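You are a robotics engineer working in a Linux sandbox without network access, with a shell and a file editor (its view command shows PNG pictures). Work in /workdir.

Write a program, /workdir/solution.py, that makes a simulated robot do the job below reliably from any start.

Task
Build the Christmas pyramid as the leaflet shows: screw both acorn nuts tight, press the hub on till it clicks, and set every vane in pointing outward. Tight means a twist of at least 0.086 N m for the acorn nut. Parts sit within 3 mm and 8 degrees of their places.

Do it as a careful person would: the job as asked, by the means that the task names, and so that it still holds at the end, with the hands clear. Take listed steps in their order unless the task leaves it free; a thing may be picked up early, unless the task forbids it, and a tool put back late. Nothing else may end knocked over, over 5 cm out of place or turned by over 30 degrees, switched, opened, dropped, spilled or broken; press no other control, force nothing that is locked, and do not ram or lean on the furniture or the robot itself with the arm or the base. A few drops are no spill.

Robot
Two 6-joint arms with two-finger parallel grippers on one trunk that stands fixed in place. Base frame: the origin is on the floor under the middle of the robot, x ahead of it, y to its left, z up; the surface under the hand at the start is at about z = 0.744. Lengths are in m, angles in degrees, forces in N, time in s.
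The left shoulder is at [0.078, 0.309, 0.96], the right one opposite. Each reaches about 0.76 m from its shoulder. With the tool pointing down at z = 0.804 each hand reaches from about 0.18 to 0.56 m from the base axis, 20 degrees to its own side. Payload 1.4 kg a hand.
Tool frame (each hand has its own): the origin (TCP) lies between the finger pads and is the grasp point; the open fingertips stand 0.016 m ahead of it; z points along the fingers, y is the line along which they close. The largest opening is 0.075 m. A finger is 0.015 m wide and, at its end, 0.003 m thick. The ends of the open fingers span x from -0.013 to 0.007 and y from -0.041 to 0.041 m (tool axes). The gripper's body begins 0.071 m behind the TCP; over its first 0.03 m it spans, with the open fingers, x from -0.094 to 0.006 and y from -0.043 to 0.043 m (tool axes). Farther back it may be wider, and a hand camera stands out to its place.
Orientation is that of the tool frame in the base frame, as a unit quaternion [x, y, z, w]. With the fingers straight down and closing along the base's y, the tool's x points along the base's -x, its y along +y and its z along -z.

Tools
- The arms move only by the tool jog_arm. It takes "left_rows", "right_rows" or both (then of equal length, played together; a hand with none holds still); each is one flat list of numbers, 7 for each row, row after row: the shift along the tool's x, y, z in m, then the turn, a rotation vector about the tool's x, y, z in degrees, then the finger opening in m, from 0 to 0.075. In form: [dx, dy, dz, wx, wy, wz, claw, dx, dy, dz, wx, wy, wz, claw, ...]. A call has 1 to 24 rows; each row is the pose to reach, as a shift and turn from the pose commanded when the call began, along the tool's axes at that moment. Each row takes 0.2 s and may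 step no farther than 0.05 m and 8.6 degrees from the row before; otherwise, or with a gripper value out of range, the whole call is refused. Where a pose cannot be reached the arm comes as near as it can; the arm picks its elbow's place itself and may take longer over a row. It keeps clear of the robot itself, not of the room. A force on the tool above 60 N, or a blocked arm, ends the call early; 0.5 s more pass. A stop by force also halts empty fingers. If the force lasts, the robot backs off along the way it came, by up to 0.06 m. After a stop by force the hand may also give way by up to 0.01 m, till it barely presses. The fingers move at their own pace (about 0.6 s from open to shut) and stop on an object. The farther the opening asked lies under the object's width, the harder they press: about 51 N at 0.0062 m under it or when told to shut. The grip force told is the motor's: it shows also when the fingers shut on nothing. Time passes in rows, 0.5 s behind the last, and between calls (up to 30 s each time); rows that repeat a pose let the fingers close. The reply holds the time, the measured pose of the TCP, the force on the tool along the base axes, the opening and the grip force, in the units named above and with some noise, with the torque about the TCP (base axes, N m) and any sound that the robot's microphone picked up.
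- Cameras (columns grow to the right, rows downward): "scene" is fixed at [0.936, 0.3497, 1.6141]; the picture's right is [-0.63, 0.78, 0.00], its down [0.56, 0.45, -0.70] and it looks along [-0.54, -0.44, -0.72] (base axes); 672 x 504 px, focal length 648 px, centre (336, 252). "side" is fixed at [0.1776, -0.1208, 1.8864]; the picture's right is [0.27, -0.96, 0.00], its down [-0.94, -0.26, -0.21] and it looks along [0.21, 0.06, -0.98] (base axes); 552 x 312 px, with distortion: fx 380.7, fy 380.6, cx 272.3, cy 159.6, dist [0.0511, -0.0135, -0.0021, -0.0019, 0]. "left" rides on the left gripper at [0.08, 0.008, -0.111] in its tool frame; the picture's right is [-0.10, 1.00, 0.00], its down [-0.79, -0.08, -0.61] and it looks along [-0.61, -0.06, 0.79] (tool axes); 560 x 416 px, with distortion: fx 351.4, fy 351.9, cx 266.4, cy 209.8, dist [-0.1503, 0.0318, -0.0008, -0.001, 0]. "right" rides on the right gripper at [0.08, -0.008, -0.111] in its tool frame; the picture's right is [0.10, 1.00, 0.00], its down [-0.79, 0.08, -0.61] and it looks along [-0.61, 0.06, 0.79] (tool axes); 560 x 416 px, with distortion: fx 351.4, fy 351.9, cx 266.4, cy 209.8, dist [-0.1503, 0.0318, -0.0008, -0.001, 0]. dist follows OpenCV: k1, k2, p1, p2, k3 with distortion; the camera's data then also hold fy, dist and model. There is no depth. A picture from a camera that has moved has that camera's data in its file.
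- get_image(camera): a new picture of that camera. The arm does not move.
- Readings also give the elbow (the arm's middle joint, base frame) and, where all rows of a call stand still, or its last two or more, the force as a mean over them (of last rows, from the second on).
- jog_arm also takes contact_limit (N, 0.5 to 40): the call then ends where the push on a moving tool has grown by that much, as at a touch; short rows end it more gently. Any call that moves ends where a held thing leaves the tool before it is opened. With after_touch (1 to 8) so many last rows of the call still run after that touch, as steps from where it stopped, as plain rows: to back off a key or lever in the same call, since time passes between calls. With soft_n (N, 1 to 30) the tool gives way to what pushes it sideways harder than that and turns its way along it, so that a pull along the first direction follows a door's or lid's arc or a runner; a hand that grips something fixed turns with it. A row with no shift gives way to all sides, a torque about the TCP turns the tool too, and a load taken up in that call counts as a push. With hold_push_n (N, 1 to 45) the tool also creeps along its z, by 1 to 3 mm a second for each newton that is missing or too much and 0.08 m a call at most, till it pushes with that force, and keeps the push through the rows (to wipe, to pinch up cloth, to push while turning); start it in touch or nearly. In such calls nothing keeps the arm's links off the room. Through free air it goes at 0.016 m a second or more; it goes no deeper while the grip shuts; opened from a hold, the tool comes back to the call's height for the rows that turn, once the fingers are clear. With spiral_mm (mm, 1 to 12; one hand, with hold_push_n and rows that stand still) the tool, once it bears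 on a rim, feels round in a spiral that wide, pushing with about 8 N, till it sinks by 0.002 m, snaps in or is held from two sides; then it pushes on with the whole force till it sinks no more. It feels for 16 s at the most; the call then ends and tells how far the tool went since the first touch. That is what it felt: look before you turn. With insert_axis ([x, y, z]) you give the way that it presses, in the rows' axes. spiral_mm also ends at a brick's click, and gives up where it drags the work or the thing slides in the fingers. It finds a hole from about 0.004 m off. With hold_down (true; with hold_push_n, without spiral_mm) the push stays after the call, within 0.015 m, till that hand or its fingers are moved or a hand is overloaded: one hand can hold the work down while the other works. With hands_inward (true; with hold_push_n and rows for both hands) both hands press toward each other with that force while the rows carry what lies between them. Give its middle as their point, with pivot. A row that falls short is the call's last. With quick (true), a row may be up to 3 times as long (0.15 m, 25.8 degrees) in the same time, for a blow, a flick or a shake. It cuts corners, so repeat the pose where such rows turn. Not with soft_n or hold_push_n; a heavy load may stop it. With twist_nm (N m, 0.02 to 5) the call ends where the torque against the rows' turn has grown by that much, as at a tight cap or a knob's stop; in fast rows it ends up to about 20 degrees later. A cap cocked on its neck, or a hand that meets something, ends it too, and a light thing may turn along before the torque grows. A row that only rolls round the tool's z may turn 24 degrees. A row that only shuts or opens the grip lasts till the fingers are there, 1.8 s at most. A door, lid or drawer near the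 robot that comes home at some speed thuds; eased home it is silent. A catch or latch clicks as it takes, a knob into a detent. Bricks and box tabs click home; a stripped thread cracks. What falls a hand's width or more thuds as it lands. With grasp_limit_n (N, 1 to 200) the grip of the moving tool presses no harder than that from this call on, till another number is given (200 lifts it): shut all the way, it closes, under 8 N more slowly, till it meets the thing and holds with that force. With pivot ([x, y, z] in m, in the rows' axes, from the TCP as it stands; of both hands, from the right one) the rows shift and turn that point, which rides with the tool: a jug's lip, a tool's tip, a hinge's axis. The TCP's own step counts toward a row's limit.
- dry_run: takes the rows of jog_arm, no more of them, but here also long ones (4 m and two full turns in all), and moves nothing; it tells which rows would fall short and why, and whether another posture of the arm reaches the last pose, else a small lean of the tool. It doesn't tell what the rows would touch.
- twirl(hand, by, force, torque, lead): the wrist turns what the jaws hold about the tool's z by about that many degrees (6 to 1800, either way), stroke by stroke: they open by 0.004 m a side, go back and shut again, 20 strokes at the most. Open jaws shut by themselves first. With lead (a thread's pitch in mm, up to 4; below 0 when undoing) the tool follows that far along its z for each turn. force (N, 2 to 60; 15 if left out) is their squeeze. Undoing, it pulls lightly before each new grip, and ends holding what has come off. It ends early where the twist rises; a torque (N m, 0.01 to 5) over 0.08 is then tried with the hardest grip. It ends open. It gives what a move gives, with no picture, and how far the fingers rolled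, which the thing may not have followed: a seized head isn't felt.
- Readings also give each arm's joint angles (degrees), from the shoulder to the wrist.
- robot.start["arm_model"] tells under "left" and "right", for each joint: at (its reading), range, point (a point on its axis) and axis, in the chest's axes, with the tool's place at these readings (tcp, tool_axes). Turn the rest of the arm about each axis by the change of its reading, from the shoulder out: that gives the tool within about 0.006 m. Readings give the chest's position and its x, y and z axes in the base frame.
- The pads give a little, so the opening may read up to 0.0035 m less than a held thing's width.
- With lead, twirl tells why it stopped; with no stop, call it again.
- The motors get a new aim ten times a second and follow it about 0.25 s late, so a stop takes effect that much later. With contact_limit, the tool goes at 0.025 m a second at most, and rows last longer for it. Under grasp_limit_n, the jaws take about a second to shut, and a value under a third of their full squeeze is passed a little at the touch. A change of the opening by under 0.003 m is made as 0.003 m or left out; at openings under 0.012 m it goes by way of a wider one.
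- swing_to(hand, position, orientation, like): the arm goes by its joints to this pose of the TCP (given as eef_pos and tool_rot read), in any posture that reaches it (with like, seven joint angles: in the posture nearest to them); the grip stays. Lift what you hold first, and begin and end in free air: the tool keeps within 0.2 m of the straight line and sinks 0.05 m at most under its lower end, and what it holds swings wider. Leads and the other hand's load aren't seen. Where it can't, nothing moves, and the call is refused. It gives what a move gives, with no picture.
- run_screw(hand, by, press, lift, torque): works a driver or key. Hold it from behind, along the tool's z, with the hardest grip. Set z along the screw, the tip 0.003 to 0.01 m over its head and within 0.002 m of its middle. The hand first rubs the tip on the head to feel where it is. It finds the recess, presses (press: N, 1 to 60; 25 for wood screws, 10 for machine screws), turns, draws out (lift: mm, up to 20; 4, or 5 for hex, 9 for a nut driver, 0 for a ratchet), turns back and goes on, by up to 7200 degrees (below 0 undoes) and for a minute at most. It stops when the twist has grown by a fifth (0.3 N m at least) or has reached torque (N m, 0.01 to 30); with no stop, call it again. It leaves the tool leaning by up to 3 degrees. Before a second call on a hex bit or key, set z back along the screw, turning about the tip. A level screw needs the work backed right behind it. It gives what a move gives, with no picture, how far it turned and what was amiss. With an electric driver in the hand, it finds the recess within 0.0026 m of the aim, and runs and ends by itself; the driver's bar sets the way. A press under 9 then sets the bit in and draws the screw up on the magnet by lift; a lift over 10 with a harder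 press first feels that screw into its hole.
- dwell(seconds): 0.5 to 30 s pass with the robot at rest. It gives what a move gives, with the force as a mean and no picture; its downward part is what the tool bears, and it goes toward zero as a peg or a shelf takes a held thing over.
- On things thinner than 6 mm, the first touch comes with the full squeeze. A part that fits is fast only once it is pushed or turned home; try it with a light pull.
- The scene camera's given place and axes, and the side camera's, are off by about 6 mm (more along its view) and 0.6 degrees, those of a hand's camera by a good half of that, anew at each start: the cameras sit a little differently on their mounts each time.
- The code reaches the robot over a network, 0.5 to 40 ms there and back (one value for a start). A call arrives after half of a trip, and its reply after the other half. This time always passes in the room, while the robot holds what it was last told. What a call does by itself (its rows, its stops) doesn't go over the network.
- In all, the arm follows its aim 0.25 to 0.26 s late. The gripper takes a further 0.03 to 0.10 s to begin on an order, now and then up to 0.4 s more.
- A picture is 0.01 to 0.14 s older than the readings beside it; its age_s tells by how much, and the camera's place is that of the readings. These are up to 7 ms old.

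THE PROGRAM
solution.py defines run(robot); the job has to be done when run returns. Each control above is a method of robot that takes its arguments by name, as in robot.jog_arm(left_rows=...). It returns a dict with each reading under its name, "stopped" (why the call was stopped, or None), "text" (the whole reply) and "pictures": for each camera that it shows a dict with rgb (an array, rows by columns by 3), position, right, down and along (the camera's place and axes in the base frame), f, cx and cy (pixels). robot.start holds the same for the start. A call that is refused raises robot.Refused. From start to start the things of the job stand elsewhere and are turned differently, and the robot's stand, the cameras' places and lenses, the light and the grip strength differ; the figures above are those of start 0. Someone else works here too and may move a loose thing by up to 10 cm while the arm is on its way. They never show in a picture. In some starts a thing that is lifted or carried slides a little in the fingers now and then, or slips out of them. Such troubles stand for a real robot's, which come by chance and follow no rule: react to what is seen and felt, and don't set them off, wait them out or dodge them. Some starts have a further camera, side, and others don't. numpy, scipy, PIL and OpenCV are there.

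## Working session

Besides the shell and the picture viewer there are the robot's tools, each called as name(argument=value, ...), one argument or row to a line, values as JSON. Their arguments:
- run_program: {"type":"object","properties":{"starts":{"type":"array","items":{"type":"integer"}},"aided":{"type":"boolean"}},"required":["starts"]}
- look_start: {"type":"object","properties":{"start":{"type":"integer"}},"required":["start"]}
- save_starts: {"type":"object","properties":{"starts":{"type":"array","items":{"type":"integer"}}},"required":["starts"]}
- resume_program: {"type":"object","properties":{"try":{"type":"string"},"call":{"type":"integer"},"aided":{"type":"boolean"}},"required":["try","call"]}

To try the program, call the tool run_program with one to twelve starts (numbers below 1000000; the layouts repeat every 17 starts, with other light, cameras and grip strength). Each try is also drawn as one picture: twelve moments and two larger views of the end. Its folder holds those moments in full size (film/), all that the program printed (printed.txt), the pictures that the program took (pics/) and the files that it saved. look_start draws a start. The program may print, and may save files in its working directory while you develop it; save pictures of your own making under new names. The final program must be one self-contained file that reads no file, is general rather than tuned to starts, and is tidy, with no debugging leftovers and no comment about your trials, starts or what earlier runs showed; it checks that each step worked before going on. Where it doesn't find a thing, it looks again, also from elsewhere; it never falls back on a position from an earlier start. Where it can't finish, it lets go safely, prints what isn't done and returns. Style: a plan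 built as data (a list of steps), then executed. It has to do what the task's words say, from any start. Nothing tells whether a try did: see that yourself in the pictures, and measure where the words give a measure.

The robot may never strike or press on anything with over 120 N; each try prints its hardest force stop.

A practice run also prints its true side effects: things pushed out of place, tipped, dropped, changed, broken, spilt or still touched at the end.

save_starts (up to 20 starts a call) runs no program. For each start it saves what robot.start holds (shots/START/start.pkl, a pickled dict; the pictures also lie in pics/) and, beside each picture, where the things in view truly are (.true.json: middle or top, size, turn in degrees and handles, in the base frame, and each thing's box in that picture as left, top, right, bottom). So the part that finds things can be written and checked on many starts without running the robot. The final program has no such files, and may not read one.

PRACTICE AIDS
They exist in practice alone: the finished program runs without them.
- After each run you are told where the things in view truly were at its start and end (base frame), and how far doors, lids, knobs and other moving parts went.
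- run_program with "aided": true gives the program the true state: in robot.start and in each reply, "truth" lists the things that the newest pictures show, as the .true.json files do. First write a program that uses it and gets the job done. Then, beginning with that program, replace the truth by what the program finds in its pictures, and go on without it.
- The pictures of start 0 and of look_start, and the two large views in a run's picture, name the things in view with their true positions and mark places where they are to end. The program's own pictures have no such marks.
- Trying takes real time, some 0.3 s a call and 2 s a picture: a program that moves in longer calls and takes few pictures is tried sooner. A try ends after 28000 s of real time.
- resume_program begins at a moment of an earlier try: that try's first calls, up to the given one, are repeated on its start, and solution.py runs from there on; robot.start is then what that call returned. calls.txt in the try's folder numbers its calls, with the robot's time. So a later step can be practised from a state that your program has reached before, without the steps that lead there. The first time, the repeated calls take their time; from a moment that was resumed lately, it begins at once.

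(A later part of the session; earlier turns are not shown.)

```bash
cd /workdir && cat src/85_handle.py
```

```text
# ---------------------------------------------------------------------------
# Taking parts up, setting them in and putting them down.
# ---------------------------------------------------------------------------

# A way to hold a part: the hand, the grip, and the tool's pose in the part's frame.
Hold = namedtuple("Hold", "hand grip tool")
HOVER, LIFT, SHOVE, SHUT = 12 * MM, 28 * MM, 25 * MM, 4 * MM


def any_turn(costs, turns):
    """Hold costs if the part may be turned about its axis in so many ways (0: in all)."""
    count = costs.shape[-2]
    return np.min([np.roll(costs, k, axis=-2) for k in range(0, count, count // turns if turns else 1)], axis=0)


def fingertips_at(point):
    """Tool poses, turned and leaning in many ways, that have the lowest corner of the shut fingers at a point."""
    turns = spin(np.radians(np.arange(0, 360, 15)))[:, None] @ pose(rot(np.outer(np.arange(-49, 50, 7) * DEG, Y)) @ DOWN)
    turns = turns.reshape(-1, 4, 4)
    tips = np.where(turns[:, 2, :1] < 0, [FINGER[0, 1], 0, 15], [FINGER[0, 2], 0, 15]) * MM
    return shift(point) @ turns @ shift(-tips)


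class Handler:
    def __init__(self, bench, planner):
        self.bench, self.planner = bench, planner
        self.hold, self.origin, self.watchers = None, None, []

    # Choosing holds. Costs come by hand, pose, grip, yaw and lean.

    def costs(self, part, wheres, rise=LIFT, wanted=(True, True)):
        return np.array([self.planner.hold_costs(hand, part, wheres, rise, chosen)
                         for hand, chosen in zip(self.bench.hands, wanted)])

    def skewed(self, part):
        """The part's pose, and those that the pads may give it as they close."""
        centre, plugged = at(*part.kind.grips[0].point), part.name in HOLDERS and part.tilt < 10 * DEG
        skews = [tilted(skew) for skew in ((0, 0), *(() if plugged else part.kind.skews))]
        return part.pose @ centre @ skews @ inverse(centre)

    def start_costs(self, part, wanted=(True, True)):
        costs = self.costs(part, self.skewed(part), LIFT, wanted)
        costs[:, 1:] += 0.8
        return costs + part.tried

    def seat_costs(self, part, wheres):
        """Costs of setting the part in, which are higher where the hand's camera does not see its foot."""
        feet = inverse(holds_on(part.kind)[0] @ self.bench.hands[0].eye)[..., :3, 3]
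        costs = self.costs(part, wheres, part.kind.depth * MM + HOVER) + (angle_between(feet, Z) > 28 * DEG)
        return any_turn(costs, part.kind.turns)

    def cheapest(self, part, costs):
        """The hold with the least cost, and the number of its pose."""
        hand, where, grip, yaw, lean = np.unravel_index(np.argmin(costs), costs.shape)
        return Hold(self.bench.hands[hand], part.kind.grips[grip], holds_on(part.kind)[0][grip, yaw, lean]), where

    def free_spots(self, part):
        """Level places with room for a part: near it, between the arms and before each of them."""
        bench, reach = self.bench, part.shape.radius + 8 * MM
        places = apply(bench.kit.pose, grid((-0.16, 0.12), (-0.15, 0.54), 0.015)).reshape(-1, 3)
        places[:, 2] = bench.floor(places)
        rings = bench.floor(places[:, None] + reach * spin(np.arange(12) * np.pi / 6)[:, :3, 0])
        places = places[(np.ptp(rings, axis=1) < MM) & (places[:, 2] < bench.kit.position[2] + MM)]
        crowd = np.vstack([apply(other.pose, other.dots) for other in bench.parts if other is not part]
                          + [apply(bench.kit.pose, np.array(RACK_PEGS + STAND_HOLES + BATTEN_ENDS) * MM)])
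        room = norm((places[:, None] - crowd)[..., :2]).min(axis=1) - reach
        places, room, spots = places[room > 8 * MM], room[room > 8 * MM], []
        feet = [hand.arm.foot for hand in bench.hands]
        nearest = min(feet, key=lambda foot: norm(foot - part.position))
        for anchor in [part.position, np.mean(feet, axis=0) + 0.2 * X, nearest + 0.42 * X] + [foot + 0.3 * X for foot in feet]:
            if len(places):
                spots.append(places[np.argmin(norm((places - anchor)[:, :2]) - 2 * np.minimum(room, 0.05))])
                apart = norm(places - spots[-1]) > 0.05
                places, room = places[apart], room[apart]
        return spots

    def resting_places(self, part):
        """Poses in which the part can be let go, and for each the number of the one in which it comes to rest."""
        bench, kind, yaws = self.bench, part.kind, spin(np.radians(np.arange(0, 360, 30)))
        wheres = [bench.kit.pose @ at(*place) for place in HOLDERS.get(part.name, ())]
        wheres = [hole for hole in wheres if all(norm(other.position - hole[:3, 3]) > 20 * MM for other in bench.parts)]
        turns, tipped = [] if wheres else list(yaws if kind.turns else yaws[:1]), []
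        if part.tilt > 10 * DEG:
            turns += [yaw @ tilted(rest) for rest in kind.rests[:kind.stops] for yaw in yaws]
            tipped = list(yaws @ tilted(kind.settle)) if kind.settle else []
        for x, y, _ in STAND_HOLES:
            nest = bench.kit.pose @ at(x, y, STAND_TOP + kind.patch.radius - 0.5)
            if all(norm(other.position - nest[:3, 3]) > 30 * MM for other in bench.parts):
                wheres += [nest @ yaw @ tilted((0, tilt)) @ inverse(at(*kind.patch.point))
                           for tilt in kind.nests for yaw in yaws]
        rests = list(range(len(wheres)))
        for spot in self.free_spots(part):
            rests += list(len(wheres) + np.r_[np.arange(len(turns)), np.arange(len(tipped)) * bool(kind.turns)])
            wheres += [bench.landed(part.shape, shift(spot) @ turn @ shift(-part.shape.centre)) for turn in turns + tipped]
        return np.array(wheres), rests

    def stopover(self, part, ends):
        """The hold and the pose to put the part down in that begin the best way to the seat, if there is one."""
        wheres, rests = self.resting_places(part)
        if not rests:
            raise Trouble(f"there is no room to put the {part.name} down")
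        kind, slants = part.kind, (wheres[:, None, None, None] @ holds_on(part.kind)[0])[..., 2, 1]
        steady = (np.abs(slants) < 0.01) | (part.name == "vane")
        unturned = self.costs(part, wheres, wanted=(steady, steady))
        there, onward = unturned if kind.turns == 1 else any_turn(unturned, 0), ends
        for _ in range(3):
            stops = there + 1.5 + (there + onward).min(axis=(0, 2, 3, 4), keepdims=True)[:, rests]
            onward = np.minimum(ends, stops.min(axis=1, keepdims=True))
        costs = self.start_costs(part).min(axis=1, keepdims=True) + stops
        if costs.min() == np.inf:
            return None, None
        hand, index, grip, yaw, lean = np.unravel_index(np.argmin(costs), costs.shape)
        turn = kind.yaws[np.argmin(unturned[hand, index, grip, :, lean])] - kind.yaws[yaw] if kind.turns > 1 else 0
        return self.cheapest(part, costs)[0], wheres[index] @ spin(turn * DEG)

    def shove(self, part):
        """Pushes a part that cannot be gripped where it lies a little way, to where there is more room."""
        bench, planner, options = self.bench, self.planner, []
        dots, corners = apply(part.pose, part.dots), apply(part.pose, part.shape.corners) - part.middle
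        others = [thing for thing in bench.things if thing is not part]
        for way in spin(np.arange(12) * np.pi / 6)[:, :3, 0]:
            if way @ bench.kit.pose[:3, 0] < 0 and apply(inverse(bench.kit.pose), part.middle)[0] < -140 * MM:
                continue
            track = dots + 3 * MM * Z + np.linspace(0.3, 1, 4)[:, None, None] * SHOVE * way
            onward = self.costs(part, [bench.landed(part.shape, shift(SHOVE * way) @ part.pose)]).min()
            if onward == np.inf or planner.gaps_to(others, track, 0.0).min() < 0:
                continue
            point = part.middle + way * (np.min(corners @ way) - 7 * MM)
            point[2] = max(point[2] - 3 * MM, bench.floor(point) + 3 * MM)
            tools, stroke = fingertips_at(point), shift((SHOVE + 3 * MM) * way)
            for hand in bench.hands:
                costs = planner.costs(hand, tools, SHUT)
                for stage in (shift(LIFT * Z), stroke):
                    costs[costs < np.inf] += planner.costs(hand, stage @ tools[costs < np.inf], SHUT, part)
                options.append((onward + costs.min() / 3, hand, tools[np.argmin(costs)], stroke))
        cost, hand, tool, stroke = min(options, key=lambda option: option[0], default=[np.inf] * 4)
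        part.sure = False
        if cost == np.inf:
            raise Trouble(f"the {part.name} cannot be taken where it lies")
        hand.opening = SHUT
        planner.go(hand, shift(LIFT * Z) @ tool)
        bench.look(hand)
        hand.glide(shift(LIFT * Z) @ tool, tool, stroke @ tool, shift(LIFT * Z) @ stroke @ tool, step=3 * MM)
        part.come_loose()
        part.local = stroke @ part.local

    # Gripping and letting go.

    def reach_for(self, part, hold):
        """Brings the open fingers before a part, and gives the view from there, as a list."""
        hold.hand.opening = hold.grip.opening * MM
        self.planner.go(hold.hand, part.pose @ hold.tool @ at(0, 0, -hold.grip.back))
        return [self.bench.look(hold.hand)]

    def close_on(self, part, hold, squeeze):
        hand, tool = hold.hand, part.pose @ hold.tool
        self.hold, self.origin, self.watchers = hold, part.pose, [hand]
        hand.glide(tool @ at(0, 0, -hold.grip.back), tool @ at(0, 0, -6), free=True)
        hand.glide(tool, step=2 * MM)
        self.squeeze(part, squeeze)

    def squeeze(self, part, force):
        hand, grip, _ = self.hold
        hand.jaws(0, force)
        if abs(hand.width / MM - grip.width + 1) > 2.2 + 0.06 * grip.width:
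            if part.seat is None or part.kind.twist:
                part.come_loose()
            raise Trouble(f"the {part.name} is not between the fingers")

    def pick(self, part, hold, trust):
        """Lifts a loose part. The more trust there is in its place, the poorer its outline may match."""
        hand, before, cov = hold.hand, part.local, part.cov
        wanted = [(each is hand) & np.all(holds_on(part.kind)[0] == hold.tool, axis=(-2, -1)) for each in self.bench.hands]
        skewed = self.skewed(part)[self.cheapest(part, self.start_costs(part, wanted))[1]]
        part.tried = part.tried + 1.5 * maximum_filter(np.array(wanted), (1, 9, 99, 3))[:, None]
        across, hold = hold.tool[:3, 1], hold._replace(tool=inverse(part.pose) @ skewed @ hold.tool)
        views = self.reach_for(part, hold)
        fit = self.bench.measure(part, views, cov + spread((2.5, 2.5, 0.3), (0.2, 0.2, 2 * bool(part.kind.folds))))
        if fit.count < 15:
            part.local = before
        elif fit.quality < 0.5 - trust:
            part.local, part.cov, part.sure = before, cov, False
            raise Trouble(f"the {part.name} is not where it was")
        self.close_on(part, hold, part.kind.squeeze)
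        part.fix_to(hand.tool)
        hand.held, part.sure = part, False
        centre = apply(part.local, np.array(hold.grip.point) * MM)
        squared = pose(tilt_onto(part.local[:3, :3] @ across, Y), centre * [1, 0, 1])
        part.local = squared @ shift(-centre) @ part.local
        hand.glide(shift(LIFT * Z) @ hand.pose)

    def let_go(self):
        (hand, grip, _), self.hold = self.hold, None
        if hand.held is not None:
            hand.held.fix_to(None)
            hand.held = None
        hand.jaws(grip.opening * MM)
        hand.glide(hand.pose @ at(0, 0, -grip.back), step=6 * MM)
        self.bench.jolt()

    # Carrying and setting in.

    def carry(self, wheres, rise):
        """Brings the held part above the handiest of these poses. Gives that pose's number."""
        hand, grip, _ = self.hold
        part, count = hand.held, hand.held.kind.turns or 48
        wheres = np.array(wheres)[:, None] @ spin(2 * np.pi * np.arange(count) / count)
        tools = wheres.reshape(-1, 4, 4) @ inverse(part.local)
        above = shift(rise * Z) @ tools
        seated = self.planner.costs(hand, tools, grip.opening * MM, least=-2.5 * MM)
        costs = seated + 8 * tools[:, 2, 1] ** 2 + 0.3 * norm(difference(above, hand.pose)[:, 3:])
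        for stage in (above, tools @ at(0, 0, -grip.back)):
            alive = costs < np.inf
            costs[alive] += self.planner.costs(hand, stage[alive], grip.opening * MM, least=-2.5 * MM)
        for turned in range(1, int(part.kind.twist / 360 * count) + 1):
            costs += np.minimum(np.roll(seated.reshape(-1, count), turned, axis=1).ravel(), 5) / 8
        if costs.min() == np.inf:
            raise Trouble(f"the {part.name} cannot be set down as it is held")
        self.planner.go(hand, above[np.argmin(costs)])
        return np.argmin(costs) // count

    def watch(self, tool):
        """Has the other hand look on from the side, for a hand's own camera is a poor judge of distance."""
        hand, grip, _ = self.hold
        helper, self.watchers = hand.partner, [hand]
        vantage = self.planner.vantage(hand, np.array([tool, tool @ at(0, 0, -grip.back)]))
        if vantage is not None:
            helper.opening, self.watchers = OPEN, [helper, hand]
            with contextlib.suppress(Trouble):
                self.planner.travel(helper, vantage)

    def work_alone(self):
        self.watchers = [self.hold.hand]
        self.planner.park(self.hold.hand.partner)

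    def sight(self, host):
        """Finds where the host is, and how the held part sits in the fingers, where it may have slid."""
        part, views, found = self.hold.hand.held, self.bench.looks(self.watchers), []
        before, carried = part.local, lever(part.local[:3, 3] - PAD)
        if part.kind.turns > 1:
            # From so far off, a tenon tells less of its turn than is known already.
            about = np.r_[0, 0, 0, part.local[:3, 2]]
            carried = (np.eye(6) - np.outer(about, about)) @ carried
        self.bench.follow(host, views)
        for cov, tries in ((spread((1.5, 0.5, 1.5), (1.5, 3, 1)), 40), (spread((5, 0.8, 5), (3, 14, 4)), 200)):
            part.local = before
            fit = self.bench.measure(part, views, carried @ cov @ carried.T, tries)
            found.append((fit.evidence - 0.03 * len(found) * fit.count, part.local))
        _, part.local = max(found + [(0, before)], key=lambda entry: entry[0])

    def poise(self, tool):
        """Comes down to a pose, again and again, till the held part is well in line."""
        hand = self.hold.hand
        for attempt in range(7):
            hand.glide(shift(4 * MM * Z) @ tool, tool, step=2 * MM, free=True)
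            miss = hand.held.position - (tool @ hand.held.local)[:3, 3]
            if norm(miss[:2]) < (0.5 + 0.1 * attempt) * MM:
                break

    def lower(self, tool, twists):
        """Lowers the held part bit by bit. Tells whether it got down.

        Where it catches, the hand feels round, and then again after each of these twists about the part's axis.
        """
        hand, part, depth = self.hold.hand, self.hold.hand.held, self.hold.hand.held.kind.depth
        heights = np.linspace(depth - 4.5, -2, int(depth / 6) + 1) if depth > 8 else [-2]
        home, circle = tool @ part.local, np.vstack([spin(np.arange(9) * np.pi / 4)[:, :3, 0], np.zeros(3)])
        self.bench.jolt()
        for height in np.array(heights) * MM:
            feels = [(1.2 * MM, 0), (2.4 * MM, 0)] + [(1.2 * MM, twist) for twist in twists]
            hand.glide(shift(height * Z) @ tool, step=1.5 * MM)
            while hand.pose[2, 3] - tool[2, 3] > max(height, 0) + 2.5 * MM:
                if not feels:
                    return False
                radius, twist = feels.pop(0)
                part.local = part.local @ spin(twist)
                tool = home @ inverse(part.local)
                hand.glide(*shift(radius * circle + height * Z) @ tool, step=1.5 * MM)
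        hand.press(-part.kind.push * Z)
        return True

    def insert(self, seats):
        """Sets the held part into one of these seats, and keeps hold of it."""
        hand, part, kind = self.hold.hand, self.hold.hand.held, self.hold.hand.held.kind
        rise, seat, misses = kind.depth * MM + HOVER, None, 0
        for _ in range(8):
            if seat is None:
                seat = seats[self.carry([seat.pose for seat in seats], rise)]
                self.watch(part.home(seat) @ inverse(part.local))
            self.sight(seat.parent)
            tool = part.home(seat) @ inverse(part.local)
            way = difference(shift(rise * Z) @ tool, hand.pose)
            room = hand.line(shift(rise * Z) @ tool, tool, 4 * MM)[1].min()
            if norm(way[:3] * [1, 1, 0.5]) > 8 * MM or norm(way[3:]) > 10 * DEG or room < 2 * DEG:
                seat = None
                continue
            # A tenon that misses may be turned: each try sweeps on from the last but one, left and right by turns.
            sweep = (-1) ** misses * 15 * DEG if kind.turns > 1 and misses else 0
            tool = shift(RANDOM.normal(size=3) * [1, 1, 0] * min(0.2 * misses, 1) * MM) @ tool
            self.poise(shift((kind.depth + 4.5) * MM * Z) @ tool)
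            if self.lower(tool, [sweep / 3] * 3 if sweep else []) or misses > 2:
                self.sight(seat.parent)
                if part.sits_in(seat, min(0.5 + 0.1 * misses, 0.8) * min(kind.depth, 8)):
                    return seat
            if "other arm" in hand.reply["text"]:
                self.work_alone()
            hand.glide(pose(hand.pose[:3, :3], tool[:3, 3] + rise * Z), step=3 * MM)
            if sweep:
                part.local, seat = part.local @ spin(-misses * sweep), None
            misses += 1
        raise Trouble(f"the {part.name} does not go in")

    def put_down(self, where):
        hand, part, kit = self.hold.hand, self.hold.hand.held, self.bench.kit
        place = Node(inverse(kit.pose) @ where, parent=kit)
        if part.name in HOLDERS and where[2, 2] > 0.99:
            self.insert([place])
            part.sure = True
        else:
            self.carry([where], LIFT)
            self.watchers = [hand]
            self.sight(kit)
            tool = part.home(place) @ inverse(part.local)
            hand.glide(shift(16 * MM * Z) @ tool, shift(-MM * Z) @ tool, step=2.5 * MM)
        self.let_go()
        part.local, part.cov = part.home(place), spread(1, 1)

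    def give_back(self):
        """Frees the fingers. What they hold goes back where it came from: by sight, or else the way it came."""
        if self.hold and self.hold.hand.held:
            with contextlib.suppress(Trouble):
                self.put_down(self.origin)
        if self.hold and self.hold.hand.held:
            tool = self.origin @ self.hold.tool
            self.planner.go(self.hold.hand, shift(LIFT * Z) @ tool)
            self.hold.hand.glide(shift(2 * MM * Z) @ tool, step=2.5 * MM)
        if self.hold:
            self.let_go()

    def wind(self, angle, torque):
        """Turns the held part on its seat, as far toward this angle as the hand is free."""
        hand, grip, _ = self.hold
        self.work_alone()
        tools = swung(hand.pose, hand.held.position, np.linspace(0, angle, int(abs(angle) / (5 * DEG)) + 2)[1:])
        free = np.maximum.accumulate(self.planner.costs(hand, tools, grip.opening * MM, least=-2.5 * MM)) < np.inf
        if free.any():
            hand.follow(hand.solve(tools[free])[0], twist_nm=torque)
```

```bash
cd /workdir && cat src/80_find.py src/50_parts.py
```

```text
# ---------------------------------------------------------------------------
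# Finding the kit and its loose parts.
# ---------------------------------------------------------------------------

def grid(xs, ys, step, z=0.0):
    return np.stack(np.meshgrid(np.arange(*xs, step), np.arange(*ys, step), z, indexing="ij"), axis=-1)[:, :, 0]


def all_ways(step):
    """Turns that point the z axis every way, about a step apart."""
    return [spin(yaw) @ pose(rot(tilt * Y)) for tilt in np.arange(0, np.pi + step / 2, step)
            for yaw in np.linspace(0, 2 * np.pi, int(2 * np.pi * abs(np.sin(tilt)) / step) + 1, endpoint=False)]


def peaks(values, window, count):
    """Indices of the highest local maxima of a map."""
    values = values.astype(np.float32)
    found = np.argwhere((values >= cv2.dilate(values, np.ones((window, window), np.uint8))) & (values > 0))
    return tuple(found[np.argsort(-values[tuple(found.T)])[:count]].T)


# Where to look: x and y on the board (mm), distance (m), steepness and swing (degrees).
FIRST_LOOKS = {"right": [(-30, -120, 0.36, 60, 0), (0, 0, 0.3, 50, 20)], "left": [(0, 90, 0.38, 60, 0)]}
SWEEPS = [[(-80, 190, 0.32, 75, -20), (20, 300, 0.32, 65, -30), (-70, 370, 0.32, 75, 20), (40, 380, 0.32, 60, 10)],
          [(60, 470, 0.32, 60, -20), (-120, 470, 0.32, 70, -20), (-170, 290, 0.32, 80, 0), (-150, 110, 0.32, 70, 20),
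           (90, 190, 0.34, 60, 20)],
          [(-120, -30, 0.32, 70, -20), (80, -80, 0.34, 60, -20), (-70, -200, 0.32, 70, 20), (60, -300, 0.32, 60, 0),
           (-90, -380, 0.32, 70, -20)]]


class Finder:
    CERTAIN, LIKELY, POSSIBLE = 0.63, 0.54, 0.42
    CELL = 0.09

    def __init__(self, bench, planner):
        self.bench, self.planner = bench, planner

    # The kit, from the fixed cameras.

    def kit_guesses(self, view, things):
        """Looks for the base's round rim, then turns the rest of the kit about it."""
        places = grid((0.2, 0.8), (-0.4, 0.4), 8 * MM, TABLE_HEIGHT + BOARD_THICKNESS * MM)
        rim, tangents = Rim((0, 0, BASE_TOP), BASE_RADIUS).edges(Z, 16 * MM)
        places = places[peaks(view.matches(places[:, :, None] + rim, tangents, 2.5).mean(axis=-1), 7, 8)]
        guesses = []
        for place in places:
            self.bench.kit.local = shift(place)
            outlines = [Outline(view, thing, things, 8) for thing in things]
            points = np.vstack([apply(o.thing.local, o.points) for o in outlines])
            tangents = np.vstack([o.tangents for o in outlines])
            turns = spin(np.radians(np.arange(-30, 31, 1.5)))
            poses = shift(place + grid((-0.008, 0.01), (-0.008, 0.01), 0.008).reshape(-1, 1, 3)) @ turns
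            scores = view.matches(apply(poses, points), apply(turns, tangents), 2.0).sum(axis=-1) / (len(points) + 30)
            guesses.append((scores.max() - np.median(scores), poses.reshape(-1, 4, 4)[np.argmax(scores)]))
        return [guess for _, guess in sorted(guesses, key=lambda entry: -entry[0])[:2]]

    def fit_kit(self, pictures):
        """Fits the kit to the fixed cameras' pictures. Tells whether it is there."""
        bench = self.bench
        views = [View(picture, Node(camera_pose(picture), spread(7, 0.5)), bench.robot_nodes() + [bench.trunk])
                 for picture in pictures]
        things, found = [bench.tray, bench.base] + bench.parts, []
        bench.kit.cov = spread((15, 15, 9), (0, 0, 1.5))
        for guess in [guess for view in views for guess in self.kit_guesses(view, things)]:
            bench.kit.local = guess
            fit = Fit(views, things, [bench.kit] + [view.camera for view in views], things)
            fit.search(200, 8).search(20, 3).refine()
            found.append((fit.quality, bench.kit.local))
            fit.undo()
            if fit.quality > 0.6:
                break
        quality, bench.kit.local = max(found, key=lambda entry: entry[0], default=(0, np.eye(4)))
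        return quality > 0.5

    def find_kit(self):
        robot = self.bench.robot
        names = [name for name in robot.start["pictures"] if name not in HANDS]
        if not self.fit_kit([robot.start["pictures"][name] for name in names]):
            self.bench.kit.local = shift(-Z)
            for hand in self.bench.hands:
                hand.glide(shift(0.05 * Z) @ hand.pose, step=12 * MM)
                self.planner.park(hand)
            if not self.fit_kit([robot.get_image(camera=name)["pictures"][name] for name in names]):
                raise Trouble("the kit is nowhere to be seen")

    # Loose parts, in views that are at hand.

    def bare(self, view):
        """Which pixels show the table, the board or the base, away from all that is known to be there."""
        bench = self.bench
        coarse = grid((4, view.size[0] + 4), (4, view.size[1] + 4), 8)[..., :2]
        rays, height = view.rays(coarse), view.camera.position[2] - bench.kit.position[2] - MM
        ends = view.camera.position + rays * height / np.maximum(-rays[:, 2:], 0.25)
        known = view.blockers + [thing for thing in bench.things if thing is not bench.base]
        bare = (view.visible(ends, known) & (rays[:, 2] < -0.35)).reshape(coarse.shape[:2])
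        bare = np.kron(bare.T, np.ones((8, 8), np.uint8))[:view.size[1], :view.size[0]]
        rims = view.pixels(apply(bench.base.pose, Outline(view, bench.base, []).points))[0].astype(int)
        bare[rims[:, 1], rims[:, 0]] = 0
        return cv2.erode(bare, np.ones((13, 13), np.uint8))

    def seeds(self, patch, views, bares):
        """Places where the views agree on a patch of this paint and size."""
        bench, step = self.bench, 4 * MM
        places = apply(bench.kit.pose, grid((-0.25, 0.18), (-0.56, 0.6), step))
        places[..., 2] = bench.floor(places) + 13 * MM
        total, count = np.zeros(places.shape[:2]), np.zeros(places.shape[:2])
        for view, bare in zip(views, bares):
            pixels, seen = view.pixels(places)
            columns, rows = pixels[seen].astype(int).T
            signs = view.painted(patch.paint) * bare if patch.paint else view.ringed(bare, patch.radius * MM, places[..., 2].mean())
            total[seen] += signs[rows, columns]
            count[seen] += 0.3 + 0.7 * bare[rows, columns]
        total, count = (cv2.GaussianBlur(a, (0, 0), 0.25 * patch.radius * MM / step) for a in (total, count))
        return places[peaks(total / (count + 0.7) - 0.03, 7, 14)]

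    def lies(self, part, seed, views):
        """The likeliest ways for a part to rest with its patch near the seed: standing, lying and leaning."""
        kind, bench = part.kind, self.bench
        own = spin(np.radians(np.arange(0, 360 / kind.folds, 12) if kind.folds else [0]))
        yaws = spin(np.radians(np.arange(0, 360, 30 if part.shape.radius < 0.05 else 12)))
        groups = [(own, 1), ([yaw @ tilted(rest) for rest in kind.rests for yaw in yaws], 2)]
        downhill = bench.downhill(seed, kind.patch.radius * MM + 4 * MM)
        if downhill is not None:
            groups.append(([pose(rot(np.cross(Z, downhill) * tilt * DEG)) @ turn for tilt in (15, 25, 35) for turn in own], 1))
        reach = max(8, 0.3 * kind.patch.radius) * MM
        shifts, likeliest = grid((-reach, reach + MM), (-reach, reach + MM), 2.6 * MM).reshape(-1, 1, 3), []
        for turns, count in groups:
            found = []
            for turn in turns:
                where, scores = bench.landed(part.shape, shift(seed) @ turn @ inverse(at(*kind.patch.point))), 0
                for view in views:
                    points, tangents = part.shape.edges(apply(inverse(where), view.camera.position), part.shape.radius / 9)
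                    scores += view.matches(apply(where, points) + shifts, apply(turn, tangents), 2.0).mean(axis=1)
                found.append((scores.max(), shift(shifts[np.argmax(scores), 0]) @ where))
            likeliest += [where for _, where in sorted(found, key=lambda entry: -entry[0])[:count]]
        return likeliest

    def tumbles(self, part, centre, views, novelties):
        """Poses of a part, turned any way at all and with its middle in a cell round a point, and their scores."""
        shape, steps, shifts, found = part.shape, np.arange(-self.CELL / 2, self.CELL / 2, 3.5 * MM), [], []
        places = np.stack(np.meshgrid(steps, steps, steps), axis=-1).reshape(-1, 3)
        for view in views:
            moves = 3 * np.round((view.pixels(centre + places)[0] - view.pixels(centre)[0]) / 3).astype(int)
            shifts.append(np.unique(moves @ [1, view.size[0]], return_inverse=True))
        rolls = np.eye(4)
        if part.kind.turns == 1:
            longest = np.eye(3)[np.argmax(np.ptp(shape.corners, axis=0))]
            rolls = spin(np.radians(np.arange(0, 360, 30))) @ pose(tilt_onto(longest, Z))
        for turn in (np.array(all_ways(12 * DEG))[:, None] @ rolls).reshape(-1, 4, 4):
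            where, scores = shift(centre) @ turn @ shift(-shape.centre), 0
            for view, novelty, (offsets, index) in zip(views, novelties, shifts):
                eye = apply(inverse(where), view.camera.position)
                points, tangents = shape.edges(eye, shape.radius / 7)
                pixels, _, bins = view.strokes(apply(where, points), apply(turn, tangents))
                cells = bins * view.size.prod() + np.round(pixels).astype(int) @ [1, view.size[0]]
                lengths = np.sqrt(np.maximum(1 - (tangents @ unit(eye)) ** 2, 0))
                scores = scores + (lengths @ (novelty.take(cells[:, None] + offsets, mode="clip") - 0.35))[index]
            scores[places[:, 2] + apply(where, shape.corners)[:, 2].min() < self.bench.kit.position[2] - 18 * MM] = -np.inf
            found.append((scores.max(), shift(places[np.argmax(scores)]) @ where))
        return found

    def rummage(self, part, views):
        """A part that fell may lean on anything. Moves it to where it best explains the edges that nothing else does."""
        bench, middle, found = self.bench, part.middle, [(0, part.pose)]
        novelties, around = [view.novelty(bench.things, 3) for view in views], bench.things + [bench.table]
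        heights = np.arange(bench.floor(middle) - 10 * MM, middle[2], self.CELL) + self.CELL / 2
        corners = itertools.product((-self.CELL / 2, self.CELL / 2), repeat=2)
        cells = [np.r_[middle[:2] + corner, height] for corner in corners for height in heights]
        tumbles = [entry for cell in cells for entry in self.tumbles(part, cell, views, novelties)]
        for _, part.local in sorted(tumbles, key=lambda entry: -entry[0])[:60]:
            carried = lever(part.position - part.middle)
            fit = bench.measure(part, views, carried @ spread(4, 8) @ carried.T, tries=16)
            if abs(self.planner.gaps_to(around, apply(part.pose, part.dots), 0.0).min()) < 6 * MM:
                found.append((fit.evidence, part.local))
        _, part.local = max(found, key=lambda entry: entry[0])

    def examine(self, name, seed, views, guesses=()):
        """The part of this kind that best explains the edges round a seed, and how well it does."""
        bench, part = self.bench, Part(name, shift(seed))
        probes = seed + grid((-0.012, 0.013), (-0.012, 0.013), 0.012).reshape(-1, 3)
        worth = [view.visible(probes, view.blockers + bench.things).mean() / norm(view.camera.position - seed) for view in views]
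        views = [views[k] for k in np.argsort(worth)[::-1][:3] if worth[k] > 0]
        if not views:
            return 0.0, part

        def fitted(where, cov, bonus):
            part.local = where
            fit = bench.measure(part, views, cov, tries=16)
            merit = fit.quality * fit.count / (fit.count + 10) + bonus
            return fit.evidence + (bonus - part.kind.grain) * fit.count, merit, part.local, 3 * fit.covariance(part)

        found = [fitted(at(0, 0, 0.7) @ where, spread((4, 4, 0.4), (0.4, 0.4, 5)), 0.01) if where[2, 2] > 0.995
                 else fitted(where, spread((4, 4, 2), (5, 5, 12)), -0.01) for where in self.lies(part, seed, views)]
        found += [fitted(where, spread(3, 3), -0.04) for where in guesses]
        _, merit, where, _ = max(found, key=lambda entry: entry[0])
        if merit > 0.3:
            centre = np.array(part.kind.patch.point) * MM
            for turn in all_ways(30 * DEG) if part.kind.nests else [pose(where[:3, :3])]:
                tumbled, carried = shift(apply(where, centre)) @ turn @ shift(-centre), lever(-apply(turn, centre))
                found.append(fitted(tumbled, carried @ spread(3, 11) @ carried.T, -0.06))
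        _, merit, where, cov = max(found, key=lambda entry: entry[0])
        if part.kind.turns > 1 and merit > self.POSSIBLE:
            rolled = where @ spin(np.linspace(0, 2 * np.pi / part.kind.turns, 30, endpoint=False))
            where = max((fitted(each, spread(1, 0.5), 0) for each in rolled), key=lambda entry: entry[0])[2]
        part.local, part.cov = where, cov
        if not part.kind.folds:
            part.local = part.local @ spin(heading(part.local[2, :3]))
        inside = self.planner.gaps_to(bench.parts + [bench.leaflet], apply(part.pose, part.dots), 0.0) < -MM
        return merit * (inside.mean() < 0.15), part

    def spot(self, views):
        """Adds the missing parts that these views show, and looks closer at what may be one."""
        bench, doubtful, bares = self.bench, [], [self.bare(view) for view in views]
        for name, kind in KINDS.items():
            for seed in self.seeds(kind.patch, views, bares) if bench.missing(name) else ():
                if bench.missing(name):
                    merit, part = self.examine(name, seed, views)
                    if merit > self.CERTAIN:
                        part.sure = part.tilt < 2 * DEG and name != "nut"
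                        bench.parts.append(part)
                    elif merit > self.POSSIBLE:
                        doubtful.append((merit, part))
        for _, part in sorted(doubtful, key=lambda entry: -entry[0]):
            if bench.missing(part.name) and all(norm(part.middle - other.middle) > 18 * MM for other in bench.parts):
                bench.parts.append(part)
                self.inspect(part)

    # Going to look.

    def view_of(self, target, distance, steep, swing, hands=None):
        """A view of the target from the hand that gets the best one, as a list."""
        options = [(hand, *self.planner.viewpoint(hand, target, distance, steep, swing)) for hand in hands or self.bench.hands]
        hand, tool, cost = min(options, key=lambda option: option[2] + 20 * norm(target - option[0].arm.foot))
        if cost == np.inf:
            return []
        hand.opening = OPEN
        with contextlib.suppress(Trouble):
            self.planner.go(hand, tool)
        return [self.bench.look(hand)]

    def sweep(self, stops, hands=None):
        return [view for x, y, *how in stops for view in self.view_of(apply(self.bench.kit.pose, [x * MM, y * MM, 0]), *how, hands)]

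    def inspect(self, part):
        """Looks at a loose part from two sides, and strikes it off if it is not there. Gives the views."""
        bench, drops = self.bench, np.arange(0, 0.4, 2 * MM)
        bench.parts.remove(part)
        dots = apply(part.pose, part.dots) - drops[:, None, None] * Z
        drop = drops[np.argmax(self.planner.gaps_to(bench.things + [bench.table], dots, 0.0).min(axis=1) < 5 * MM)]
        part = Part(part.name, shift(-drop * Z) @ part.pose)
        bench.parts.append(part)
        views = [view for how in ((45, -40), (62, 40))
                 for view in self.view_of(part.patch, 0.21 + 1.2 * part.shape.radius, *how)]
        bench.parts.remove(part)
        merit, found = self.examine(part.name, part.patch, views, [part.pose])
        if views and merit < self.CERTAIN + 0.05:
            self.rummage(part, views)
            better, tumbled = self.examine(part.name, part.patch, views, [part.pose])
            if better > max(merit, self.LIKELY) + 0.06:
                merit, found = better, tumbled
        if merit > self.LIKELY:
            found.sure = True
            bench.parts.append(found)
        return views

    def search(self, views, near=None):
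        """Looks for all missing parts: in these views, then over more and more of the table, from near a point on."""
        sweeps = SWEEPS
        if near is not None:
            near = apply(inverse(self.bench.kit.pose), near)[:2] / MM
            sweeps = sorted(SWEEPS, key=lambda stops: norm(np.array(stops)[:, :2] - near).min())
        for stops in [[]] + sweeps:
            if any(self.bench.missing(name) for name in KINDS):
                views = views[-2:] + self.sweep(stops)
                self.spot(views)

    def find_shelf(self):
        """The robot's shelf may all but overhang the kit, so it pays to know its edge, and keep just off it."""
        bench, guess = self.bench, self.bench.trunk.local
        edge = np.array([0.19, bench.kit.position[1], 0.79])
        views = [view for hand, swing in zip(bench.hands, (10, 40)) for view in self.view_of(edge, 0.26, 55, swing, [hand])]
        bench.trunk.local = np.eye(4)
        fit = bench.measure(bench.trunk, views, spread((10, 0, 5), (0, 0, 0.7)), tries=300)
        margin = at(np.interp(fit.quality, (0.45, 0.7), (10, 4)), 0, 4)
        bench.trunk.local = margin @ bench.trunk.local if fit.quality > 0.45 and fit.count > 30 else guess

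    def survey(self):
        """Finds the kit, lets each hand learn where it is from it, and finds the loose parts."""
        left, right = self.bench.hands
        self.find_kit()
        self.sweep(FIRST_LOOKS["right"], [right])
        self.spot(self.sweep(FIRST_LOOKS["left"] + SWEEPS[0], [left]))
        self.find_shelf()
        self.search([])


# ---------------------------------------------------------------------------
# The kit, in millimetres. Each part's origin is the middle of its lowest face
# as it stands in the pyramid. The kit's own origin is under the base's pin,
# with x toward the leaflet.
# ---------------------------------------------------------------------------

TABLE_HEIGHT = 0.744
BOARD_X, BOARD_Y, BOARD_THICKNESS = (-179.6, 138.4), (-399.1, 399.1), 12
BASE_RADIUS, PLATE_TOP, BASE_TOP, WASHER_TOP, PIN_TOP = 108.9, 16.6, 18, 21, 41
CUPS = [(x * 65.4, y * 51.1) for x in (1, -1) for y in (-1, 1)]
CUP_DEPTH = 6
PILLAR_SPAN, TENON, SHOULDER, STUD_TOP = 74, 12, 124, 142
DISC_TOP, RECESS_SPAN, RECESS_DEPTH, SPINDLE_TOP = 9.2, 31, 6, 157
BEAM_SEAT, BEAM_TOP = BASE_TOP - TENON + SHOULDER, 10
NUT_SEAT, THREAD_LENGTH, THREAD_PITCH = SHOULDER + BEAM_TOP, 5.6, 1.0
HUB_TOP, HUB_BORE, SOCKET_SPAN, PEG = 15.5, 9.8, 18, 12
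CLICK_TRAVEL = 1.5
RACK_PEGS = [(x, y, 10.1) for x in (-145, 5) for y in (-180, -260, -340)]
STAND_HOLES, STAND_TOP = [(89, 300, 2), (89, 360, 2)], 13.6
BEAM_REST = (-159, 0, 8)
BATTEN_ENDS = [(x, y, 8) for x in (-176, -142) for y in (-40, 40)]


def base_shape():
    pin = Turned([(8.8, BASE_TOP), (8.8, WASHER_TOP, 1), (2.3, WASHER_TOP), (2.3, PIN_TOP)])
    plate = Turned([(111, 0), (111.3, 9.1), (109.4, 14.3), (108.1, PLATE_TOP)])
    rims = [Rim((x, y, PLATE_TOP), 19.55) for x, y in CUPS] + [Rim((0, side * PILLAR_SPAN, PLATE_TOP), 5.3, 0) for side in (-1, 1)]
    return Shape([pin, plate], rims)


def tray_shape():
    bars = [box((x + a, x + b), (-354.5, -165.5), (0, 21.4)) for x in (-145, 5) for a, b in ((-14.1, 14.5), (38.8, 46.6))]
    battens = [box((-176, -142), (y - 4, y + 4), (0, 7.5)) for y in (-40, 40)]
    return Shape([box(BOARD_X, BOARD_Y, (-BOARD_THICKNESS, 0)), box((73.8, 105.2), (284.3, 375.7), (0, STAND_TOP))] + bars,
                 hidden=battens)


def carousel_shape():
    disc = Turned([(46.1, 0), (46.1, DISC_TOP, 1)])
    column = Turned([(8, DISC_TOP), (6.45, 12.5), (6.45, 54), (7.3, 56.5), (4.5, 60), (2.4, 60), (2.4, SPINDLE_TOP)])
    return Shape([disc, column], [Rim((side * RECESS_SPAN, 0, DISC_TOP), 9.3) for side in (-1, 1)])


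def spruce_shape():
    tiers = [(13.3, 9, 1), (7, 20.3), (11.35, 20.3, 1), (5.8, 31.5), (9, 31.5, 1), (0.3, 48.8)]
    return Shape([Turned([(8.95, 0), (8.95, 9)]), Turned(tiers)])


def angel_shape():
    head = [(6.9 * np.cos(a * DEG), 41.3 + 6.9 * np.sin(a * DEG)) for a in (-60, -25, 10, 40, 70, 90)]
    return Shape([Turned([(8.95, 0), (8.95, 9.2)]), Turned([(12.6, 9.2, 1), (5.8, 34.4)]),
                  Turned(head)])


def light_shape():
    return Shape([Turned([(18.9, 0), (18.9, 15.9, 1)])])


def pillar_shape():
    turned = [(10.5, TENON), (10.5, 16), (7.8, 20), (9.8, 24, 1), (9.8, 27.5, 1), (7.8, 32), (8.9, 52), (8.1, 104.3),
              (9.9, 108.3, 1), (9.9, 112, 1), (7.8, 116), (10.5, 120), (10.5, SHOULDER, 1)]
    return Shape([box((-5, 5), (-5, 5), (0, TENON)), Turned(turned),
                  Turned([(2.7, SHOULDER), (2.7, STUD_TOP - 1), (1.7, STUD_TOP)])])


def beam_shape():
    ends = [(12.25 * np.sin(a), side * (PILLAR_SPAN + 12.25 * np.cos(a)), z)
            for a in np.linspace(-np.pi / 2, np.pi / 2, 7) for side in (-1, 1) for z in (0, BEAM_TOP)]
    holes = [Rim((0, y, BEAM_TOP), radius) for y, radius in ((-PILLAR_SPAN, 3.7), (0, 3.2), (PILLAR_SPAN, 3.7))]
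    return Shape([Convex(ends)], holes)


def nut_shape():
    body = Turned([(10.8, 0, 1), (11.7, 10.1), (10.1, 14.2), (5.8, 17.5), (1, 19.1)])
    return Shape([body], [Rim((0, 0, 0), 3.65, up=-1)])


def hub_shape():
    sockets = [Rim((SOCKET_SPAN * np.cos(a), SOCKET_SPAN * np.sin(a), 15.1), 3.3, a) for a in np.arange(6) * np.pi / 3]
    return Shape([Turned([(27, 0), (27, 15.1, 1)])], sockets)


def vane_shape():
    outline = [(34.5, 7.15), (84.05, 20.95), (94.05, 14), (97, 0.5)]
    blade = np.array([(x, side * y, z) for x, y in outline for side in (-1, 1) for z in (-0.7, 0.7)])
    return Shape([box((-3, 3), (-3, 3), (0, PEG)), box((-3.7, 47.8), (-3.45, 3.45), (PEG, 24.4)),
                  Convex(blade @ rot(27.3 * DEG * X).T + [0, 0, 20.5], crease=100)])
```

```bash
cd /workdir && cp -r src bak/src_c12 && cat w/sub.py && cat src/10_math.py | head -30 && awk 'length>120{print FILENAME": "FNR": "$0}' src/*.py && cat w/stub_full.py && grep -n "quality" w/dbg.py src/65_bench.py src/60_hand.py src/40_vision.py
```

```text
import glob
def sub(f,a,b,n=1):
    f=glob.glob(f'/workdir/src/{f}*')[0] if isinstance(f,int) else f
    s=open(f).read(); assert a in s,(f,a); open(f,'w').write(s.replace(a,b) if n==0 else s.replace(a,b,n))
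def block(f,a,z,b):
    f=glob.glob(f'/workdir/src/{f}*')[0] if isinstance(f,int) else f
    s=open(f).read(); i=s.index(a); j=s.index(z,i+1) if z else len(s); open(f,'w').write(s[:i]+b+s[j:])
import contextlib
import functools
import itertools
import re
from collections import Counter, namedtuple
from dataclasses import dataclass

import cv2
import numpy as np
from scipy.linalg import block_diag
from scipy.ndimage import maximum_filter
from scipy.sparse.csgraph import dijkstra
from scipy.spatial import ConvexHull
from scipy.spatial.transform import Rotation

MM = 0.001
DEG = np.pi / 180
HANDS = ("left", "right")
X, Y, Z = np.eye(3)
RANDOM = np.random.default_rng(0)


# ---------------------------------------------------------------------------
# Poses: 4 x 4 matrices. Most helpers also take stacks of them.
# ---------------------------------------------------------------------------

def norm(v):
    return np.sqrt(np.sum(np.square(v), axis=-1))


src/40_vision.py: 133:             terms = np.c_[np.ones(len(angles)), np.cos(2 * angles), np.sin(2 * angles)] * self.edge_weight[chosen, None] ** 3
src/40_vision.py: 179:             profile = profile + cv2.remap(self.channels, grid, None, cv2.INTER_CUBIC, borderMode=cv2.BORDER_REPLICATE) / 4
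src/40_vision.py: 201:         keep[keep] = view.visible(apply(thing.pose, points[keep]), [b for b in blockers + view.blockers if b is not thing])
src/50_parts.py: 29:     rims = [Rim((x, y, PLATE_TOP), 19.55) for x, y in CUPS] + [Rim((0, side * PILLAR_SPAN, PLATE_TOP), 5.3, 0) for side in (-1, 1)]
src/50_parts.py: 34:     bars = [box((x + a, x + b), (-354.5, -165.5), (0, 21.4)) for x in (-145, 5) for a, b in ((-14.1, 14.5), (38.8, 46.6))]
src/50_parts.py: 36:     return Shape([box(BOARD_X, BOARD_Y, (-BOARD_THICKNESS, 0)), box((73.8, 105.2), (284.3, 375.7), (0, STAND_TOP))] + bars,
src/60_hand.py: 300:         return self.send([self.resting(self.joints)] * (3 if squeeze is None else 7), **({"grasp_limit_n": squeeze} if squeeze else {}))
src/70_plan.py: 52:                     distance = node.shape.distance(apply(inverse(where), points[chosen]), self.MARGIN + radii[chosen].max())
src/70_plan.py: 70:         gaps[:, some] = np.minimum(gaps[:, some], self.gaps_to([Node(at(2, 0, 0), shape=TRUNK_SHAPE)], read, radii[some]))
src/70_plan.py: 85:                         + 1.5 * np.exp(np.minimum((least - tight) / (2 * MM), 2)) + 2 * np.exp(-np.maximum(bulky, 0) / (5 * MM)))
src/70_plan.py: 108:         offsets = [up * Z + back * inward for up in (0.0, 0.025, 0.06, 0.11, 0.17, 0.25) for back in (-0.05, 0, 0.05, 0.13)]
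src/80_find.py: 112:             signs = view.painted(patch.paint) * bare if patch.paint else view.ringed(bare, patch.radius * MM, places[..., 2].mean())
src/80_find.py: 126:             groups.append(([pose(rot(np.cross(Z, downhill) * tilt * DEG)) @ turn for tilt in (15, 25, 35) for turn in own], 1))
src/80_find.py: 134:                     points, tangents = part.shape.edges(apply(inverse(where), view.camera.position), part.shape.radius / 9)
src/80_find.py: 160:             scores[places[:, 2] + apply(where, shape.corners)[:, 2].min() < self.bench.kit.position[2] - 18 * MM] = -np.inf
src/80_find.py: 165:         """A part that fell may lean on anything. Moves it to where it best explains the edges that nothing else does."""
src/80_find.py: 183:         worth = [view.visible(probes, view.blockers + bench.things).mean() / norm(view.camera.position - seed) for view in views]
src/80_find.py: 234:         options = [(hand, *self.planner.viewpoint(hand, target, distance, steep, swing)) for hand in hands or self.bench.hands]
src/80_find.py: 244:         return [view for x, y, *how in stops for view in self.view_of(apply(self.bench.kit.pose, [x * MM, y * MM, 0]), *how, hands)]
src/80_find.py: 283:         views = [view for hand, swing in zip(bench.hands, (10, 40)) for view in self.view_of(edge, 0.26, 55, swing, [hand])]
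src/85_handle.py: 20:     turns = spin(np.radians(np.arange(0, 360, 15)))[:, None] @ pose(rot(np.outer(np.arange(-49, 50, 7) * DEG, Y)) @ DOWN)
src/85_handle.py: 72:         for anchor in [part.position, np.mean(feet, axis=0) + 0.2 * X, nearest + 0.42 * X] + [foot + 0.3 * X for foot in feet]:
src/85_handle.py: 96:             wheres += [bench.landed(part.shape, shift(spot) @ turn @ shift(-part.shape.centre)) for turn in turns + tipped]
src/85_handle.py: 175:         wanted = [(each is hand) & np.all(holds_on(part.kind)[0] == hold.tool, axis=(-2, -1)) for each in self.bench.hands]
src/90_job.py: 148:             ends = np.concatenate([handler.seat_costs(parts[0], [seats[0].pose]) for _ in self.rotor_at(angles)], axis=1)
import sys; sys.path.insert(0,'/workdir/w')
import dbg
def run(robot): dbg.full(robot)
w/dbg.py:9:        print('  look',s.robot.n,hand.side[0],'q %.2f'%v.quality,np.round(d,1),'base',np.round(e,1),'LOOK?' if v.quality<.5 else '',*['DOUBT '+p.name for p in su if not p.sure],*(['creep',np.round((hand.joints-q0)/DEG,2)] if abs(hand.joints-q0).max()>.1*DEG else [])); return v
w/dbg.py:14:        if who not in('fitted','rummage') and not(who=='still_there' and part.seat is None and(f.quality>.5 or f.count<20)): print('  %s'%who,part.name,'q %.2f'%f.quality,f.count,np.round(tw(difference(part.local,b)),1),*(['%.2f/%d'%(o.support().mean(),len(o.points)) for o in f.outlines] if len(views)>1 else []))
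src/65_bench.py:105:        self.base.cov, view.quality = base_cov, fit.quality
src/65_bench.py:106:        if fit.quality < 0.42 or fit.count < 25:
src/65_bench.py:119:        if fit.quality > 0.55:
src/65_bench.py:133:        there = hidden or (fit.quality > least and (part.seat is None or part.sits_in(part.seat)))
src/65_bench.py:160:            if supports and min(supports) > 0.48 and fit.quality > 0.58:
src/40_vision.py:243:        self.count, self.quality, self.outlines = 0, 0.0, []
src/40_vision.py:293:        self.count, self.quality = 0, 0.0
src/40_vision.py:314:            self.quality = float(np.mean(np.max(strengths * np.exp(-0.5 * gaps ** 2), axis=1)))
src/40_vision.py:320:        return (self.quality - self.CHANCE) * self.count
```

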